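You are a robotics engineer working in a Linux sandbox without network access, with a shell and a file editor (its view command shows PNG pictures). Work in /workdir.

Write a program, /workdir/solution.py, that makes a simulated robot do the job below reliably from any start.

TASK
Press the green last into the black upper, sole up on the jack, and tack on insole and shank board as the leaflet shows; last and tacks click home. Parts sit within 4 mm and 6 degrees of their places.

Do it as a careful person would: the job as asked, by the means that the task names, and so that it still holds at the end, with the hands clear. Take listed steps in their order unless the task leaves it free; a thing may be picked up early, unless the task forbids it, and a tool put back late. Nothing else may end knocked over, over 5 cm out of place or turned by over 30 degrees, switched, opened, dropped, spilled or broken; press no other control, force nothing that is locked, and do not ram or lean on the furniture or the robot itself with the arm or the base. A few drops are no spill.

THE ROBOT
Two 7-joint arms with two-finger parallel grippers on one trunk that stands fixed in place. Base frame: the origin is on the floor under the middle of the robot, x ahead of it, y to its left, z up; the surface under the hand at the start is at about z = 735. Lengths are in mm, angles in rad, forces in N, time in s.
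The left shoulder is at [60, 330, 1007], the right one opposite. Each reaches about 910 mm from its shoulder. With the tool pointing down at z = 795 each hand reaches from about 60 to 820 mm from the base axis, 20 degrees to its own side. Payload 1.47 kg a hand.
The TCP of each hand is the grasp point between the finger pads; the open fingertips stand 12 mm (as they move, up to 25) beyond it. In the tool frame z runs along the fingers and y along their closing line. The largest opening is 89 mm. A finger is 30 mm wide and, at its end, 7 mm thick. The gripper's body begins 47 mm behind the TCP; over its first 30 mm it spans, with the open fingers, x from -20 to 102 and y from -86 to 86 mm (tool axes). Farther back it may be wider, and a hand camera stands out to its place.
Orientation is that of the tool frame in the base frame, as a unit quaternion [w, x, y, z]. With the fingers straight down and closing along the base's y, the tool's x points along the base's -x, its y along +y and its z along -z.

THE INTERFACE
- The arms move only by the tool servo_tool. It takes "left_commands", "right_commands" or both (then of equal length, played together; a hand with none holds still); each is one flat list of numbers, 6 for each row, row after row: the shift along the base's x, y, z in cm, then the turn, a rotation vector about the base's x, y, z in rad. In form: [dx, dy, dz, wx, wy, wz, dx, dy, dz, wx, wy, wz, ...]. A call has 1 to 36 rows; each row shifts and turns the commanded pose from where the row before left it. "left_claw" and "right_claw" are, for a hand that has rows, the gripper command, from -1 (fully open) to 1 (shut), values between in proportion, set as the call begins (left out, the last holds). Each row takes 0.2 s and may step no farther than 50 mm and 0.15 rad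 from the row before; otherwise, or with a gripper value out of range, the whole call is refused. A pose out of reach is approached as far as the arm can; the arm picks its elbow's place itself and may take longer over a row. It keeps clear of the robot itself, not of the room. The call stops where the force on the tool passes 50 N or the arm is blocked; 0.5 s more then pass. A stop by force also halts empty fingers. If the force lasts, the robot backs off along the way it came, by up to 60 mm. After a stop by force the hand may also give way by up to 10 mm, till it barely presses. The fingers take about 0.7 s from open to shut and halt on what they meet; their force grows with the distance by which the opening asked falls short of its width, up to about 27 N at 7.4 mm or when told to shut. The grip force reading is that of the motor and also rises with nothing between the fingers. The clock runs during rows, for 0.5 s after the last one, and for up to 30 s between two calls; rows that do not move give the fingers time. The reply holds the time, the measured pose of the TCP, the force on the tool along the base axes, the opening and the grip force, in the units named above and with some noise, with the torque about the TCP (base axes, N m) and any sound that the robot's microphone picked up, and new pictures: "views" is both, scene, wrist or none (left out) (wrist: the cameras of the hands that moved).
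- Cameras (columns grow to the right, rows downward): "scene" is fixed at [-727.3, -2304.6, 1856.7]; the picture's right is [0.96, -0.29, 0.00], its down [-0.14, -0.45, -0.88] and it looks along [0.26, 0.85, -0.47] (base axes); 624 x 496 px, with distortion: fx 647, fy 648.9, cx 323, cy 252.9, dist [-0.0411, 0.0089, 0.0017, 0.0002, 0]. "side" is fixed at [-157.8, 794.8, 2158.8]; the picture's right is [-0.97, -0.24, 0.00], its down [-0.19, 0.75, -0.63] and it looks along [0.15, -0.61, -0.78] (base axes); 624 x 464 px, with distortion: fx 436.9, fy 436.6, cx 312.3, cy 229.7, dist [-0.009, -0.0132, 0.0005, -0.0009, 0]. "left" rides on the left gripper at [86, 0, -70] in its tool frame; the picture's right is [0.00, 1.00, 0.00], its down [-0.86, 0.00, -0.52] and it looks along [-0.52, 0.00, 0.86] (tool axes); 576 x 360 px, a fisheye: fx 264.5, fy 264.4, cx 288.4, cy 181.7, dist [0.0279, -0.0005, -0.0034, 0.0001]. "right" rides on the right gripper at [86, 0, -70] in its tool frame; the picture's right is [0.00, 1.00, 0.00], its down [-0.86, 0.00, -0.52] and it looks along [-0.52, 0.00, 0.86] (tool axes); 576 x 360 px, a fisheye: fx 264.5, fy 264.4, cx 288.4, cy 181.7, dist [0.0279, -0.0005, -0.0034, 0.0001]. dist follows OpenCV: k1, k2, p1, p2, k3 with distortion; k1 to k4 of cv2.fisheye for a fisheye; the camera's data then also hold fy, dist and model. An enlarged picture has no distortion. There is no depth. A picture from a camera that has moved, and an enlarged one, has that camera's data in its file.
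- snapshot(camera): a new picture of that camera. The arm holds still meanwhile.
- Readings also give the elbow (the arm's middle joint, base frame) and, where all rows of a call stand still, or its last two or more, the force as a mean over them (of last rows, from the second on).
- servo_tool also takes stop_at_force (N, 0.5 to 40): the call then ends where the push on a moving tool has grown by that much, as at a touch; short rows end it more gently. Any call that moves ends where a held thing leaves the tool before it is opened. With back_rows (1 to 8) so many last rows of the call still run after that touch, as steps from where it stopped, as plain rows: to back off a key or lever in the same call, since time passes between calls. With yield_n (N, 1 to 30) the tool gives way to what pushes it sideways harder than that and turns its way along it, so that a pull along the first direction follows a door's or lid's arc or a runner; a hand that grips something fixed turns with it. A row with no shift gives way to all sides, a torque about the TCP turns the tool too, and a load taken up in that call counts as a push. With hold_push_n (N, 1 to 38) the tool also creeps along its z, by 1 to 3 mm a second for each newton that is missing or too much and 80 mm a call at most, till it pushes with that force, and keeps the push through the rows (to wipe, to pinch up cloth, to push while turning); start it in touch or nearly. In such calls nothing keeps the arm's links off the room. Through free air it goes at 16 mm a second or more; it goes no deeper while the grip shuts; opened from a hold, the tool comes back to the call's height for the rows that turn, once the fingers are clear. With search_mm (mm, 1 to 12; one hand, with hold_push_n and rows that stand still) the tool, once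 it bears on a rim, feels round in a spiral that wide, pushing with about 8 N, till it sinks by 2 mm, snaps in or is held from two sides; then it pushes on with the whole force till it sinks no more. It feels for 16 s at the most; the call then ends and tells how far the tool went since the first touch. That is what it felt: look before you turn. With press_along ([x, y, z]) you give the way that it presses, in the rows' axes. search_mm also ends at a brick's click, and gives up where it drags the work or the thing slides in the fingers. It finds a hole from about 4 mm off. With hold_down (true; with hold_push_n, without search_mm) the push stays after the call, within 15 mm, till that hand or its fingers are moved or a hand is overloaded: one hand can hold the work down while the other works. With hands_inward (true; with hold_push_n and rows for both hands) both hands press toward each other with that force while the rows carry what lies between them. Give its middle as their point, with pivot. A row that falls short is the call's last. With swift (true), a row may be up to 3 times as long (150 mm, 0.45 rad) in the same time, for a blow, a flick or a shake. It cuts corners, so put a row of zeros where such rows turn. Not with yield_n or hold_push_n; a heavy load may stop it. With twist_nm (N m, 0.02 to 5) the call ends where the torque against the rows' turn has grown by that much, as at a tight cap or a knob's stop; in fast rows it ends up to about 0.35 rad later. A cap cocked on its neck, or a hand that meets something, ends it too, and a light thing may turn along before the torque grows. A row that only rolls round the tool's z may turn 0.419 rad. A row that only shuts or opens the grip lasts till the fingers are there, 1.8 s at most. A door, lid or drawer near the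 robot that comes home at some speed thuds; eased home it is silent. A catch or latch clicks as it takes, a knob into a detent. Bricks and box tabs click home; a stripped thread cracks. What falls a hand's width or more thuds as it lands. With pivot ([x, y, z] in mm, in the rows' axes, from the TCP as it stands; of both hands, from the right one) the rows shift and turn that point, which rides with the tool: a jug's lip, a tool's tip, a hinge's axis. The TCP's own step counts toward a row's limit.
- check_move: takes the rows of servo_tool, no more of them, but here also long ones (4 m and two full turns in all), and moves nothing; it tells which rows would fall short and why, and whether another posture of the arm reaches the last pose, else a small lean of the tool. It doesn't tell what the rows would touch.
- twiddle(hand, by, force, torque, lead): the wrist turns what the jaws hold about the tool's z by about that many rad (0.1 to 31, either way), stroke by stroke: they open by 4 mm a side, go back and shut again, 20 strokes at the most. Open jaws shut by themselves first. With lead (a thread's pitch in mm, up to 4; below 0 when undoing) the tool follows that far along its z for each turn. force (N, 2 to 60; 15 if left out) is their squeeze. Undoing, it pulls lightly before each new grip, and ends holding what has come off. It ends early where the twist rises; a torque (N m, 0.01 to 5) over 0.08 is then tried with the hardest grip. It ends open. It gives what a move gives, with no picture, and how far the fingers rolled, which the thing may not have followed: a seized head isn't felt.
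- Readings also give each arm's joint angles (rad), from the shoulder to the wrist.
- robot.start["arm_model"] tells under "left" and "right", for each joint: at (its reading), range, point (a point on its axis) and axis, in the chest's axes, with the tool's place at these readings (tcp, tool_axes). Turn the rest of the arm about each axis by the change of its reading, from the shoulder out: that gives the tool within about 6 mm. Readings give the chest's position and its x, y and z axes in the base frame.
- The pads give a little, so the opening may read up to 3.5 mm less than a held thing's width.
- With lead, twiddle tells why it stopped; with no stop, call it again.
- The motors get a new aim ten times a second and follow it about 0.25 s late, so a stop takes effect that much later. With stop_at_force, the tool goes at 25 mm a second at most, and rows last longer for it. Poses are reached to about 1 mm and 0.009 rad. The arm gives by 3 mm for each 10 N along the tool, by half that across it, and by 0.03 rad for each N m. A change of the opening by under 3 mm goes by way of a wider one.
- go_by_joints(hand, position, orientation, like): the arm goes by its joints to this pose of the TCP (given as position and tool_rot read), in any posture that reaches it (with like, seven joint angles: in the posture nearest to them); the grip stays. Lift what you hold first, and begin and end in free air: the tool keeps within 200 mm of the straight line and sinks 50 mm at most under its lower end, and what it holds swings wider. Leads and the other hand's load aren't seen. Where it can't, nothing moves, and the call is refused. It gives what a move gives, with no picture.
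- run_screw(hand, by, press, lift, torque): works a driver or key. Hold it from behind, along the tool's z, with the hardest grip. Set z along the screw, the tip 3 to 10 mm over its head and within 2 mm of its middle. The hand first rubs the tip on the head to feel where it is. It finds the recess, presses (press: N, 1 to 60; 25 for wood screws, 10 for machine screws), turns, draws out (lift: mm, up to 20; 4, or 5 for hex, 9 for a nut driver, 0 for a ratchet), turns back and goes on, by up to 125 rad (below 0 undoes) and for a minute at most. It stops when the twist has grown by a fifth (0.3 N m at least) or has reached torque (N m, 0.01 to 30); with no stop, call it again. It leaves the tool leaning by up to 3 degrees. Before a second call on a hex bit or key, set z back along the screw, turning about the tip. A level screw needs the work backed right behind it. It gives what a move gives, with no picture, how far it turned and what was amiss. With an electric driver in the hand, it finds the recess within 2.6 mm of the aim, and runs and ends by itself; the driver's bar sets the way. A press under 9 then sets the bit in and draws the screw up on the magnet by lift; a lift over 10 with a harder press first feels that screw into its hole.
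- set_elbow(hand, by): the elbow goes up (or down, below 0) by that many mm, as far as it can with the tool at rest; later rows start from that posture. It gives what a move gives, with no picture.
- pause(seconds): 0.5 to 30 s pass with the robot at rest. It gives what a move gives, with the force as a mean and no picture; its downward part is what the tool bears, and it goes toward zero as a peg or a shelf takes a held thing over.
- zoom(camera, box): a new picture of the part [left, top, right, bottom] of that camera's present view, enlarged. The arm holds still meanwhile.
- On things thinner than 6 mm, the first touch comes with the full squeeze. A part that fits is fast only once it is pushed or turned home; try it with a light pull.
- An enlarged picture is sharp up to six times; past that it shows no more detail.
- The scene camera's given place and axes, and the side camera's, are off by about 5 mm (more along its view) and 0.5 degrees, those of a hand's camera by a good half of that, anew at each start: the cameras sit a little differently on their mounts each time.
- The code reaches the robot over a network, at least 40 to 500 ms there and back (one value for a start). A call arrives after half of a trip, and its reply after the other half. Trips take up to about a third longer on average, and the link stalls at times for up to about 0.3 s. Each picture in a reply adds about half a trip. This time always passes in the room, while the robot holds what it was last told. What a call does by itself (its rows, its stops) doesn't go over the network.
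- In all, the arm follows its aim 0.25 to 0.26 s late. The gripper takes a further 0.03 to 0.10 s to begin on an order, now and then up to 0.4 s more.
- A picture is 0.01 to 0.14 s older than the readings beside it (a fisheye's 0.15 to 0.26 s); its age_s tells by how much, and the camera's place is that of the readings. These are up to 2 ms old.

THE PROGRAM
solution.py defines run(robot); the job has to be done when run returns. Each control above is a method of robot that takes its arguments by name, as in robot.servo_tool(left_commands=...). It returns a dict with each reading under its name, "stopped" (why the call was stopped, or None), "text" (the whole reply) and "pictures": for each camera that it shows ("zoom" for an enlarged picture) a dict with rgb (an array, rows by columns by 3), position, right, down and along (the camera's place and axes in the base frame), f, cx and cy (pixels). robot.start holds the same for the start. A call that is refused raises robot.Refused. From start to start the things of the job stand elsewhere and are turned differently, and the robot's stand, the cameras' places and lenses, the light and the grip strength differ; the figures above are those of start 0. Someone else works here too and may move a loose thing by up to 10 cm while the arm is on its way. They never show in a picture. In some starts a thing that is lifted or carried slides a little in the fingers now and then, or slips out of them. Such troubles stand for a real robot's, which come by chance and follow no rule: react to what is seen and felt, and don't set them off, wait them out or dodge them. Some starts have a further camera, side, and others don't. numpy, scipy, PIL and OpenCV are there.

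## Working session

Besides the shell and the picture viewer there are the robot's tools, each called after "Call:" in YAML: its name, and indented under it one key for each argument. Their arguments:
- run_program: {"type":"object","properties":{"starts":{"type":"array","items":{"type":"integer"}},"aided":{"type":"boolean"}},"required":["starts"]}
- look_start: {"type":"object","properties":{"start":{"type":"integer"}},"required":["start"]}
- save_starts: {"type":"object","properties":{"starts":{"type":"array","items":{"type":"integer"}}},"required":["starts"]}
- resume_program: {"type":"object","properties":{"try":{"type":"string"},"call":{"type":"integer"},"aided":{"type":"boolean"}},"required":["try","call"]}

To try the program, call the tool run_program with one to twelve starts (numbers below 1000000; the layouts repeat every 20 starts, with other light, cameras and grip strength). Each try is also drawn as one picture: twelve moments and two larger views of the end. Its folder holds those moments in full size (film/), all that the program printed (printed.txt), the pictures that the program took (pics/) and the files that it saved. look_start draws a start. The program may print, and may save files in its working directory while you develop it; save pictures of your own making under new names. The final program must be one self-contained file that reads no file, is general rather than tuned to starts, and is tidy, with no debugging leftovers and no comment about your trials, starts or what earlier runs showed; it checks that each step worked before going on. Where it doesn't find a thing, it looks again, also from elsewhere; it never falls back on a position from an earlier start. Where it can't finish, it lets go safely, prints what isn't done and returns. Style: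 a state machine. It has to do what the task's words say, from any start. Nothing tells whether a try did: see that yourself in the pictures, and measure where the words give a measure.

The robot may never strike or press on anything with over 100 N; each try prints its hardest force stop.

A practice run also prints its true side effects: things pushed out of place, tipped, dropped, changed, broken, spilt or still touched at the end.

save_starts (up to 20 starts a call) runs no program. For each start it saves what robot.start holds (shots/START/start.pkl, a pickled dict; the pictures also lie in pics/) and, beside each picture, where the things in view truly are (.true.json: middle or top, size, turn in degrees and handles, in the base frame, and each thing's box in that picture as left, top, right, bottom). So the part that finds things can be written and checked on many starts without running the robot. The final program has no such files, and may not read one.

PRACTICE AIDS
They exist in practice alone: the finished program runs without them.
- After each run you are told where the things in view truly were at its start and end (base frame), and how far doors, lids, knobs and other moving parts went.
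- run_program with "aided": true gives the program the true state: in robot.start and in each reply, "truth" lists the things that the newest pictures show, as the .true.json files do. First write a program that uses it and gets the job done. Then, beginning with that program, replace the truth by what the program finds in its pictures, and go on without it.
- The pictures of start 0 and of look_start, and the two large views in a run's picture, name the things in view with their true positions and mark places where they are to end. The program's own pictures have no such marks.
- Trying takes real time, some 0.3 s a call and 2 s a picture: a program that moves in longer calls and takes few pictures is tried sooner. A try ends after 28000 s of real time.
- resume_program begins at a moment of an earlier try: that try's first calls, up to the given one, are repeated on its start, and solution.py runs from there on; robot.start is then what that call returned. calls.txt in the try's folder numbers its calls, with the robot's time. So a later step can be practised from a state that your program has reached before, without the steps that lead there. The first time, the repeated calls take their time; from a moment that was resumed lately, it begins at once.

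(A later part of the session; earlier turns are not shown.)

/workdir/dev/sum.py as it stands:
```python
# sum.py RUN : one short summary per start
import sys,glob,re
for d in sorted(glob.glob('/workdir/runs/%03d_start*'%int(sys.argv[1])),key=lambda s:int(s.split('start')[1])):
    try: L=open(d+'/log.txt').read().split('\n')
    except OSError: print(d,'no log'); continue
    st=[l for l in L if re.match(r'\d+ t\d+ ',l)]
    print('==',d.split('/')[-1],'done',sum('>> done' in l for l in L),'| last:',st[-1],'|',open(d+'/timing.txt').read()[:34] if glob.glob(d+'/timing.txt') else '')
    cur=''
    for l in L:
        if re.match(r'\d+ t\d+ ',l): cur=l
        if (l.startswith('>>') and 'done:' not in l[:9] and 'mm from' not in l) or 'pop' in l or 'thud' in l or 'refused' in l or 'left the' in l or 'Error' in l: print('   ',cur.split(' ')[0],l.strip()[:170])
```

```bash
cd /workdir
for s in 2 3 8; do echo "== $s"; grep -n -B7 -A6 "pop" runs/025_start$s/log.txt | cut -c1-200; done; python dev/sum.py 025 | cut -c1-220
```

```text
== 2
96-   [361] go_by_joints was refused: it found no way there; nothing moved [0.23, 0.4, 0.02, 1.77, -0.01, 0.97, 0.9] [0.39, 0.32, 0.23, 2.27, 2.08, 1.2, -2.7]
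97-   [369] fit_held_tack tip [410.3 154.7 872.4] in tool [-33.9  -0.6  18.5] askew 0.3
98-   [369] triangulate [411.8 155.8 865.4]
99-   [375] fit_held_tack tip [411.9 154.8 872. ] in tool [-33.7  -0.6  18.3] askew 0.5
100-   [375] triangulate [411.8 155.8 865.5]
101-   [381] fit_held_tack tip [411.6 155.8 870.9] in tool [-33.6  -0.5  18.2] askew 0.5
102-   [381] triangulate [411.6 155.8 865.5]
103:   [382] touch [412. 138. 884.] heard: snap, pop
104-   [383] touch [412.2 138.2 884.1]
105-   [384] touch [412.2 138.  884. ]
106-391 t684 PRESS_TACK waist tack
107-   [395] touch [411.6 156.3 906.2]
108-   [396] touch [412.2 155.2 906.2]
109->> done: waist tack
== 3
40-150 t318 SEAT_SHOE last
41-   [157] fit_shape 0.87 mid [562.    3.1 935.4] [560.7   4.3 978.5] r[-1.3  0.2 -0.8]
42-   [157] fit_shape 0.86 mid [562.    3.2 935.5] [560.7   4.4 978.5] r[-1.3  0.2 -0.8]
43-   [162] touch [538.    8.8 879.3]
44-   truth tack-holed last [562.0, 4.0, 936.0] 0.0 1
45-164 t345 PRESS_LAST last
46-   [168] touch [517.9   5.9 882.8] heard: snap
47:   [169]  heard: pop
48-   [171] touch [491.3   5.8 884.2] heard: snap
49-   [179] fit_holes n6 [560.8   6.  859.8] r[ 0.  -0.3  1. ] miss [0.1 0.4 0.3 0.2 0.1 0.3]
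50->> done: last
51-   truth tack-holed last [560.0, 6.0, 817.0] 1.0 0
52-179 t372 PICK_SHEET insole
53-   [185] fit_holes n6 [ 507.4 -122.9  751.6] r[ 0.  -0.2  1.7] miss [0.3 0.2 0.2 0.1 0.4 0.1]
== 8
56-212 t437 PICK_SHEET insole
57-   [218] fit_holes n6 [416.7  56.6 751.6] r[ 0.  -0.   1.3] miss [0.2 0.1 0.4 0.1 0.3 0.1]
58-   [228] take right [363.2  57.1 769.3] gap 53.9 asked 47.8
59-   truth punched insole [417.0, 56.0, 750.0] 1.0 0
60-230 t473 LAY_SHEET insole
61-   [237] fit_holes n5 [410.9 202.2 878. ] r[ 0.2  0.4 -2.3] miss [0.  0.2 0.  0.2 0.4]
62-   [245] fit_holes n5 [411.3 206.6 868.3] r[-0.3  0.4  0.7] miss [0.1 0.2 0.  0.  0.4]
63:   [246] touch [358.2 208.4 881.5] heard: pop
64-250 t494 CHECK_SHEET insole
65-   [256] fit_holes n6 [410.8 206.7 862.2] r[0.  0.3 0.7] miss [0.3 0.1 0.2 0.  0.1 0.2]
66->> done: insole
67-   truth punched insole [411.0, 206.0, 861.0] 1.0 1
68-256 t500 PICK_SHEET shank board
69-   [262] fit_holes n4 [413.9 -33.8 751.9] r[ 0.  -0.1  1.3] miss [0.2 0.  0.1 0.1]
== 025_start0 done 0 | last: 94 t232 GIVE_UP clearing of the jack | start 21:58:49 wall 524 cpu 100 {'
    91 >> MOVE_TACK: there is no bare place for the tack
    92 >> MOVE_TACK: there is no bare place for the tack
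    93 >> MOVE_TACK: there is no bare place for the tack
    94 >> MOVE_TACK: there is no bare place for the tack
    94 >> not done: clearing of the jack, upper, last, insole, shank board, waist tack, heel tack, toe tack
== 025_start1 done 7 | last: 624 t1212 GIVE_UP toe tack | start 21:58:20 wall 1801 cpu 248 {
    48 [60] go_by_joints was refused: it found no way there; nothing moved [0.41, 0.25, 0.46, 2.32, -2.44, 0.49, 1.94] [1.06, 0.92, 0.09, 1.07, -0.79, 1.43, 1.2]
    48 [61] go_by_joints was refused: it found no way there; nothing moved [0.74, 0.58, 0.27, 1.7, -1.62, 0.96, 1.58] [1.06, 0.92, 0.09, 1.07, -0.79, 1.43, 1.2]
    48 [62] go_by_joints was refused: it found no way there; nothing moved [0.91, 0.75, 0.16, 1.39, -1.2, 1.18, 1.39] [1.06, 0.92, 0.09, 1.07, -0.79, 1.43, 1.2]
    48 [62] go_by_joints was refused: it found no way there; nothing moved [0.91, 0.75, 0.16, 1.39, -1.2, 1.18, 1.39] [1.06, 0.92, 0.09, 1.07, -0.79, 1.43, 1.2]
    48 [63] go_by_joints was refused: it found no way there; nothing moved [0.99, 0.83, 0.11, 1.23, -0.99, 1.3, 1.29] [1.06, 0.92, 0.09, 1.07, -0.79, 1.43, 1.2]
    48 [64] go_by_joints was refused: it found no way there; nothing moved [1.0, 0.87, 0.14, 1.15, -0.92, 1.38, 1.26] [1.06, 0.92, 0.09, 1.07, -0.79, 1.43, 1.2]
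    74 >> PICK_SHOE: the left hand did not get hold of the upper
    170 [185] stopped in row 8 (left hand): the held thing left the tool; the commanded pose is now the measured one
    170 >> PICK_SHOE: the left arm did not get where it should (stopped in row 8 (left hand): the held thing left the tool; the commanded pose is now the measured one)
    456 [456] go_by_joints was refused: it found no way there; nothing moved [0.14, -0.22, 0.08, 2.54, 0.02, 0.83, 0.19] [0.16, 0.35, 0.15, 2.26, 1.83, 1.41, -2.65]
    493 >> PICK_TACK: the tack has been moved
    558 [569] stopped in row 1 (right hand): the held thing left the tool; the commanded pose is now the measured one
    558 >> PICK_TACK: the right arm did not get where it should (stopped in row 1 (right hand): the held thing left the tool; the commanded pose is now the measured one)
    610 >> DRIVE_TACK: the pin or its hole cannot be made out
    624 >> not done: toe tack
== 025_start2 done 6 | last: 410 t717 PICK_TACK heel tack | start 21:59:19 wall 1115 cpu 129 {
    280 [293]  heard: thud
    293 [294] stopped (right hand): the held thing left the tool; the commanded pose is now the measured one
    293 >> DRIVE_TACK: the right arm was stopped on its way (stopped (right hand): the held thing left the tool; the commanded pose is now the measured one)
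    361 [361] go_by_joints was refused: it found no way there; nothing moved [0.23, 0.4, 0.02, 1.77, -0.01, 0.97, 0.9] [0.39, 0.32, 0.23, 2.27, 2.08, 1.2, -2.7]
    361 [382] touch [412. 138. 884.] heard: snap, pop
    410 TypeError: can't multiply sequence by non-int of type 'numpy.bool'
== 025_start3 done 8 | last: 438 t801 INSPECT  | start 21:58:47 wall 1233 cpu 127 {
    48 [60] go_by_joints was refused: it found no way there; nothing moved [0.54, 0.3, 0.45, 2.26, -2.26, 0.55, 1.82] [0.98, 0.77, 0.17, 1.25, -0.69, 1.19, 0.73]
    48 [61] go_by_joints was refused: it found no way there; nothing moved [0.76, 0.54, 0.31, 1.75, -1.47, 0.88, 1.27] [0.98, 0.77, 0.17, 1.25, -0.69, 1.19, 0.73]
    48 [62] go_by_joints was refused: it found no way there; nothing moved [0.88, 0.65, 0.23, 1.5, -1.07, 1.03, 1.0] [0.98, 0.77, 0.17, 1.25, -0.69, 1.19, 0.73]
    164 [169]  heard: pop
    291 [291] go_by_joints was refused: it found no way there; nothing moved [0.03, -0.2, 0.06, 2.52, 0.01, 0.82, 1.04] [0.01, 0.41, 0.16, 1.98, 1.65, 1.44, -2.4]
    370 [370] go_by_joints was refused: it found no way there; nothing moved [0.07, 0.56, -0.02, 1.52, 0.02, 1.06, 0.52] [-0.03, 0.61, 0.22, 1.67, 1.57, 1.38, -2.28]
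    370 >> DRIVE_TACK: the pin or its hole cannot be made out
    381 [381] go_by_joints was refused: it found no way there; nothing moved [-0.06, 0.73, 0.25, 1.66, 1.55, 1.36, -2.39] [-0.04, 0.77, -0.1, 0.95, 0.07, 1.42, 1.45]
    411 [411] go_by_joints was refused: it found no way there; nothing moved [-0.03, 0.98, -0.13, 0.81, 0.12, 1.36, 1.48] [-0.08, 0.16, 0.26, 1.94, 1.64, 1.4, -2.1]
== 025_start4 done 5 | last: 383 t704 GIVE_UP waist tack | start 21:58:21 wall 1094 cpu 105 {
    26 [35] go_by_joints was refused: it found no way there; nothing moved [0.28, -0.48, 0.6, 2.83, -0.48, 0.54, 2.61] [0.09, -0.75, 0.91, 3.04, 2.23, 0.33, -2.2]
    26 [36] go_by_joints was refused: it found no way there; nothing moved [0.17, -0.62, 0.77, 2.93, 0.88, 0.45, 0.2] [0.09, -0.75, 0.91, 3.04, 2.23, 0.33, -2.2]
    26 [36] go_by_joints was refused: it found no way there; nothing moved [0.17, -0.62, 0.77, 2.93, 0.88, 0.45, 0.2] [0.13, -0.69, 0.84, 2.98, 1.55, 0.39, -1.0]
    302 >> DRIVE_TACK: the pin stopped 8 mm short
    351 [351] go_by_joints was refused: it found no way there; nothing moved [0.12, 0.26, 0.04, 1.97, -0.01, 0.91, 0.12] [0.22, 0.02, 0.16, 2.47, 1.87, 1.35, -2.53]
    351 >> DRIVE_TACK: the pin stopped 8 mm short
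    383 >> not done: waist tack, heel tack, toe tack
== 025_start5 done 5 | last: 324 t711 GIVE_UP waist tack | start 21:58:20 wall 1079 cpu 136 {
    94 >> PICK_SHOE: the fingers met something on their way to the upper
    109 [136] go_by_joints was refused: it found no way there; nothing moved [-0.34, 0.06, -0.27, 2.26, 1.08, 1.03, -1.11] [-0.53, -0.79, 0.79, 2.94, 2.43, 0.31, -1.96]
    109 [137] go_by_joints was refused: it found no way there; nothing moved [-0.42, -0.37, 0.24, 2.6, 1.75, 0.67, -1.53] [-0.53, -0.79, 0.79, 2.94, 2.43, 0.31, -1.96]
    324 >> FIND_TACK: the left arm has no way to [ 360.  379. 1060.]
    324 >> FIND_TACK: the left arm has no way to [ 360.  379. 1060.]
    324 >> FIND_TACK: the left arm has no way to [ 360.  379. 1060.]
    324 >> FIND_TACK: the left arm has no way to [ 360.  379. 1060.]
    324 >> not done: waist tack, heel tack, toe tack
    324 >> GIVE_UP: the left arm has no way to [ 360.  379. 1060.]
== 025_start6 done 6 | last: 353 t684 PICK_TACK heel tack | start 21:59:18 wall 1051 cpu 114 {
    324 [324] go_by_joints was refused: it found no way there; nothing moved [0.22, 0.26, 0.02, 1.97, -0.01, 0.91, 1.03] [0.3, 0.1, 0.2, 2.38, 1.97, 1.27, -2.56]
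    353 TypeError: can't multiply sequence by non-int of type 'numpy.bool'
== 025_start7 done 2 | last: 171 t353 GIVE_UP last | start 21:58:47 wall 637 cpu 83 {'g
    133 >> TURN_SHOE: the last cannot be made out in the left hand
    143 >> TURN_SHOE: the last cannot be made out in the left hand
    153 >> TURN_SHOE: the last cannot be made out in the left hand
    163 >> TURN_SHOE: the last cannot be made out in the left hand
    171 >> not done: last, insole, shank board, waist tack, heel tack, toe tack
== 025_start8 done 6 | last: 362 t657 PICK_TACK heel tack | start 21:58:19 wall 1031 cpu 119 {
    72 [78] go_by_joints was refused: it found no way there; nothing moved [-0.56, -0.45, -0.52, 2.7, 0.65, 1.18, -1.17] [0.1, -1.51, 0.5, 3.03, 0.08, 1.39, 2.67]
    72 [79] go_by_joints was refused: it found no way there; nothing moved [-0.23, -0.98, -0.01, 2.86, 0.36, 1.29, 0.75] [0.1, -1.51, 0.5, 3.03, 0.08, 1.39, 2.67]
    72 [80] go_by_joints was refused: it found no way there; nothing moved [-0.08, -1.25, 0.26, 2.95, 0.23, 1.34, 1.7] [0.1, -1.51, 0.5, 3.03, 0.08, 1.39, 2.67]
    123 >> PICK_SHOE: the last has been moved
    230 [246] touch [358.2 208.4 881.5] heard: pop
    362 TypeError: can't multiply sequence by non-int of type 'numpy.bool'
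== 025_start9 done 6 | last: 340 t556 PICK_TACK heel tack | start 21:59:19 wall 941 cpu 101 {'
    340 TypeError: can't multiply sequence by non-int of type 'numpy.bool'
== 025_start10 done 0 | last: 92 t212 GIVE_UP clearing of the jack | start 21:58:45 wall 529 cpu 107 {'
    89 >> MOVE_TACK: there is no bare place for the tack
    90 >> MOVE_TACK: there is no bare place for the tack
    91 >> MOVE_TACK: there is no bare place for the tack
    92 >> MOVE_TACK: there is no bare place for the tack
    92 >> not done: clearing of the jack, upper, last, insole, shank board, waist tack, heel tack, toe tack
== 025_start11 done 7 | last: 566 t1128 GIVE_UP toe tack | start 21:59:16 wall 1550 cpu 162 {
    304 [306] stopped in row 1 (right hand): the held thing left the tool; the commanded pose is now the measured one
    304 >> MOVE_TACK: the right arm did not get where it should (stopped in row 1 (right hand): the held thing left the tool; the commanded pose is now the measured one)
    347 [347] go_by_joints was refused: it found no way there; nothing moved [0.1, -0.35, 0.03, 2.66, 0.02, 0.83, 0.08] [0.02, 0.52, 0.15, 1.96, 1.63, 1.41, -2.49]
    419 [420] stopped (right hand): the held thing left the tool; the commanded pose is now the measured one heard: thud
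    419 >> DRIVE_TACK: the right arm was stopped on its way (stopped (right hand): the held thing left the tool; the commanded pose is now the measured one)
    463 [463] go_by_joints was refused: it found no way there; nothing moved [0.09, 0.55, -0.04, 1.55, 0.02, 1.04, 0.74] [0.08, 0.15, 0.12, 2.32, 1.71, 1.45, -2.49]
    481 >> FIND_TACK: no loose tack is in sight
    504 >> FIND_TACK: no loose tack is in sight
    525 >> FIND_TACK: no loose tack is in sight
    546 >> FIND_TACK: no loose tack is in sight
    566 >> not done: toe tack
```

```bash
cd /workdir; cp -r src bak/src_025; cat dev/fake.py dev/base.py dev/ed.py dev/vs.py dev/sum.py; cat tab.py | head -30; ls runs/025_start0 | head -50 | tr '\n' ' '
```

```text
# offline: restore a Job from a snapshot with a kinematic fake robot
exec(open('/workdir/dev/base.py').read())
import zlib,re
_d=open('/workdir/dev/dbg.py').read()
exec(_d[_d.index('def _dec'):_d.index('def _wrap')])
class Fake:
    class Refused(Exception): pass
    def __init__(s,start): s.start=load('/workdir/shots/%d/start.pkl'%(start%20)); s.verbose=False
    def put(s,arm,q,pose=None):
        P=pose or arm.forward(q)[0]
        r={arm.name+'_position':P.p,arm.name+'_tool_rot':np.roll(Rotation.from_matrix(P.R).as_quat(),1),arm.name+'_joint angles':q,'stopped':None,'text':''}
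        s.cell.reply.update(r); return r
    def go_by_joints(s,hand,position,orientation,like):
        if s.verbose: print('  go',hand,np.round(position),np.round(like,2))
        return s.put(getattr(s.cell,hand),np.array(like),Pose(position,qR(orientation)))
    def pause(s,seconds): return {'stopped':None,'text':''}
    def servo_tool(s,**k):
        for arm in s.cell.arms:
            if arm.name+'_commands' in k:
                P,q=arm.pose,arm.joints
                for row in np.reshape(k[arm.name+'_commands'],(-1,6)):
                    P=P.nudged(np.r_[row[:3]*10,row[3:]]); q2=arm.inverse(P,q)
                    if q2 is None: print('  servo cannot follow',P.p); break
                    q=q2
                r=s.put(arm,q,P)
                if arm.name+'_claw' in k: r[arm.name+'_finger_gap']=(1-k[arm.name+'_claw'])*OPEN/2
        return r
def restore(run,n,start='*'):
    f=glob.glob('/workdir/runs/%03d_start%s/s%04d.bin'%(run,start,n))[0]
    rb=Fake(int(re.search(r'start(\d+)',f).group(1))); job=Job(rb); rb.cell=job.cell
    st=_dec(pickle.loads(zlib.decompress(open(f,'rb').read())),job)
    for k in('todo','uncalibrated','rounds','heads','seen','jack','seat','tack','clicks'): setattr(job,k,st.get(k,0))
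    job.blocks.update(st['blocks']); job.blocks.pop('trunk',0); job.blocks.update(jack_blocks(job.jack))
    for a,(m,g,k) in zip(job.cell.arms,st['arms']):
        a.mount,a.grip,a.asked=m,g,k; rb.put(a,a.posture(a.home),a.home)
    for a,e in zip(job.cell.arms,st.get('readings',[])):
        rb.put(a,e[0],e[1]); job.cell.reply[a.name+'_finger_gap']=e[2]
    P=Plan.__new__(Plan); P.middle=np.array([560,0,BENCH]); P.grain=4.; P.points=level_grid(P.middle,620,4.); P.mat=np.unpackbits(st['mat'])[:311*311].reshape(311,311)>0
    job.plan=P
    return job
def why(arm,q):
    pose=arm.forward(q)[0]; pts=pose@arm.skin(3); m,r=arm.links(q)
    E,S=np.vstack([pts,m]),np.r_[np.zeros(len(pts)),r]; out={}
    for k,g in arm.cell.blocks.items():
        d=np.min([b.distance(E) for b in g],axis=0)-S if g else np.array([999]); i=d.argmin(); out[getattr(k,'name',k)]=(round(d.min()),'hand' if i<len(pts) else i-len(pts))
    T,TS=arm.other.balls(); d=cdist(E,T)-TS-S[:,None]; i,j=np.unravel_index(d.argmin(),d.shape); out['other']=(round(d.min()),'hand' if i<len(pts) else i-len(pts),j)
    return {k:v for k,v in out.items() if v[0]<40}
import pickle,glob,json,sys
import numpy as np
np.set_printoptions(precision=2,suppress=True,linewidth=200)
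for _f in sorted(glob.glob('/workdir/src/*.py')): exec(compile(open(_f).read(),_f,'exec'))
def load(f): return pickle.load(open(f,'rb'))
def mount6(c): return Pose(c[:3],spin(c[3:6]))
def grid(ims,cols,sc=1,out='/workdir/tmp/m.png'):
    ims=[cv2.resize(i,None,fx=sc,fy=sc,interpolation=cv2.INTER_AREA if sc<1 else cv2.INTER_CUBIC) for i in ims]
    H=max(i.shape[0] for i in ims);W=max(i.shape[1] for i in ims)
    ims=[cv2.copyMakeBorder(i,0,H-i.shape[0],0,W-i.shape[1],0) for i in ims]
    while len(ims)%cols: ims.append(np.zeros_like(ims[0]))
    cv2.imwrite(out,np.vstack([np.hstack(ims[i:i+cols]) for i in range(0,len(ims),cols)])[...,::-1])
def gam(rgb,g=.7): return (255*(rgb/255.)**g).astype(np.uint8)
def dots(im,uv,col=(255,0,0),r=1):
    for u in np.asarray(uv).reshape(-1,2):
        if np.abs(u).max()<1e4: cv2.circle(im,(int(round(u[0]*16)),int(round(u[1]*16))),int(r*16),col,-1,cv2.LINE_AA,4)
def qR(q): return Rotation.from_quat([q[1],q[2],q[3],q[0]]).as_matrix()
def tool(c,h): return Pose(c[h+'_position'],qR(c[h+'_tool_rot']))
def lv(run,n):
    f=glob.glob('/workdir/runs/%03d_*/v%04d.pkl'%(run,n))[0] if isinstance(run,int) else run
    d=load(f); v=View.__new__(View); v.__dict__.update(d); v.tones=None; v.rgb=cv2.imdecode(d['rgb'],1); v.given=Pose(*d['given']); v.pose=Pose(*d['pose']); v.hands=[Pose(*v.tools[v.arm][:2])@k for k in in_the_way(v.tools[v.arm][2])] if len(v.hands)==16 else v.hands; return v
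def lvs(run,start='*',tag=None):
    V=[lv(f,0) for f in sorted(glob.glob('/workdir/runs/%03d_start%s/v[0-9][0-9][0-9][0-9].pkl'%(run,start)))]
    return [v for v in V if tag is None or v.tag==tag]
def lab(im,t): im=np.ascontiguousarray(im); cv2.putText(im,str(t),(4,22),0,.8,(255,255,0),2); return im
def ps(P): return '%s r%s'%(P.p.round(1),np.degrees(rotvec(P.R)).round(1))
def psu(P): return '%s r%s'%(P.p.round(1),np.degrees(rotvec(P.R@DOWNWARD)).round(1))
DATA=[(17,1),(17,2),(17,3),(18,0),(18,6),(18,10),(18,15),(18,19),(18,12)]
def TT(v,n,i=0):
    t=v.truth[n][i]; return Pose(t['centre'],turn(Z,t['yaw']))
def cal(r,s,tag=None):
    M=load('/workdir/tmp/mounts.pkl'); V=lvs(r,s,tag)
    for v in V: v.pose=v.given@Pose(*M[r,s,v.arm])
    return V

def T6(t):
    "true tack pose (frame under head, x along pin)"
    e=np.radians(t['tilt']-90); a=np.radians(t['yaw']+90); d=np.array([np.cos(e)*np.cos(a),np.cos(e)*np.sin(a),np.sin(e)])
    return np.array(t['centre'],float),d
def sub(f,a,b,n=1):
    import glob
    f=glob.glob('/workdir/src/%s*'%f)[0] if '/' not in f else f
    s=open(f).read(); assert s.count(a)==n,(f,a,s.count(a)); open(f,'w').write(s.replace(a,b))
def cut(f,a,b,new=''):
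    "replace from a up to (not including) b"
    import glob
    f=glob.glob('/workdir/src/%s*'%f)[0]; s=open(f).read(); assert s.count(a)==1,(a,s.count(a)); i=s.index(a); j=s.index(b,i); open(f,'w').write(s[:i]+new+s[j:])
# vs.py run[:start[:tag]] cols scale [n ...|a-b]
exec(open('/workdir/dev/base.py').read())
r=sys.argv[1].split(':'); V=lvs(int(r[0]),*r[1:]); sel=[]
for a in sys.argv[4:]:
    a=[int(x) for x in a.split('-')]; sel+=range(a[0],a[-1]+1)
if sel: V=[v for v in V if v.n in sel]
grid([lab(gam(v.rgb,.8),'%d %s'%(v.n,v.arm[0])) for v in V],int(sys.argv[2]),float(sys.argv[3]))
# sum.py RUN : one short summary per start
import sys,glob,re
for d in sorted(glob.glob('/workdir/runs/%03d_start*'%int(sys.argv[1])),key=lambda s:int(s.split('start')[1])):
    try: L=open(d+'/log.txt').read().split('\n')
    except OSError: print(d,'no log'); continue
    st=[l for l in L if re.match(r'\d+ t\d+ ',l)]
    print('==',d.split('/')[-1],'done',sum('>> done' in l for l in L),'| last:',st[-1],'|',open(d+'/timing.txt').read()[:34] if glob.glob(d+'/timing.txt') else '')
    cur=''
    for l in L:
        if re.match(r'\d+ t\d+ ',l): cur=l
        if (l.startswith('>>') and 'done:' not in l[:9] and 'mm from' not in l) or 'pop' in l or 'thud' in l or 'refused' in l or 'left the' in l or 'Error' in l: print('   ',cur.split(' ')[0],l.strip()[:170])
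import json,glob,pickle
for s in range(20):
    th={}
    for f in sorted(glob.glob(f'shots/{s}/pics/*.true.json')):
        for t in json.load(open(f))['things']:
            th[(t['name'],tuple(t['centre']))]=t
    d=pickle.load(open(f'shots/{s}/start.pkl','rb'))
    print('== start',s,d['left_position'],d['right_position'],d['left_tool_rot'],d['right_tool_rot'],list(d['pictures']))
    for (n,c),t in sorted(th.items()):
        if n in('moulded upper','tack-holed last','insole tack','punched insole','shank board','tack block','insole rest') or n not in ('steel shank strip','chestnut lift','ribbed heel tip','cork filler','soling parts board','tan lift','left-foot leather outsole'):
            print('   ',n,c,t['size'],t['yaw'],t['tilt'],t['foot_top_z'],{k:v for k,v in t.items() if k not in('name','centre','size','yaw','tilt','foot_top_z','box')})
calls.txt film film.png log.txt pics printed.txt s0026.bin s0048.bin s0070.bin s0078.bin s0091.bin s0092.bin s0093.bin s0094.bin solution.py timing.txt v0005.pkl v0008.pkl v0011.pkl v0015.pkl v0018.pkl v0021.pkl v0025.pkl v0029.pkl v0032.pkl v0035.pkl v0038.pkl v0041.pkl v0044.pkl v0047.pkl v0051.pkl v0054.pkl v0057.pkl v0060.pkl v0063.pkl v0066.pkl v0069.pkl v0073.pkl v0074.pkl v0078.pkl v0086.pkl 
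```

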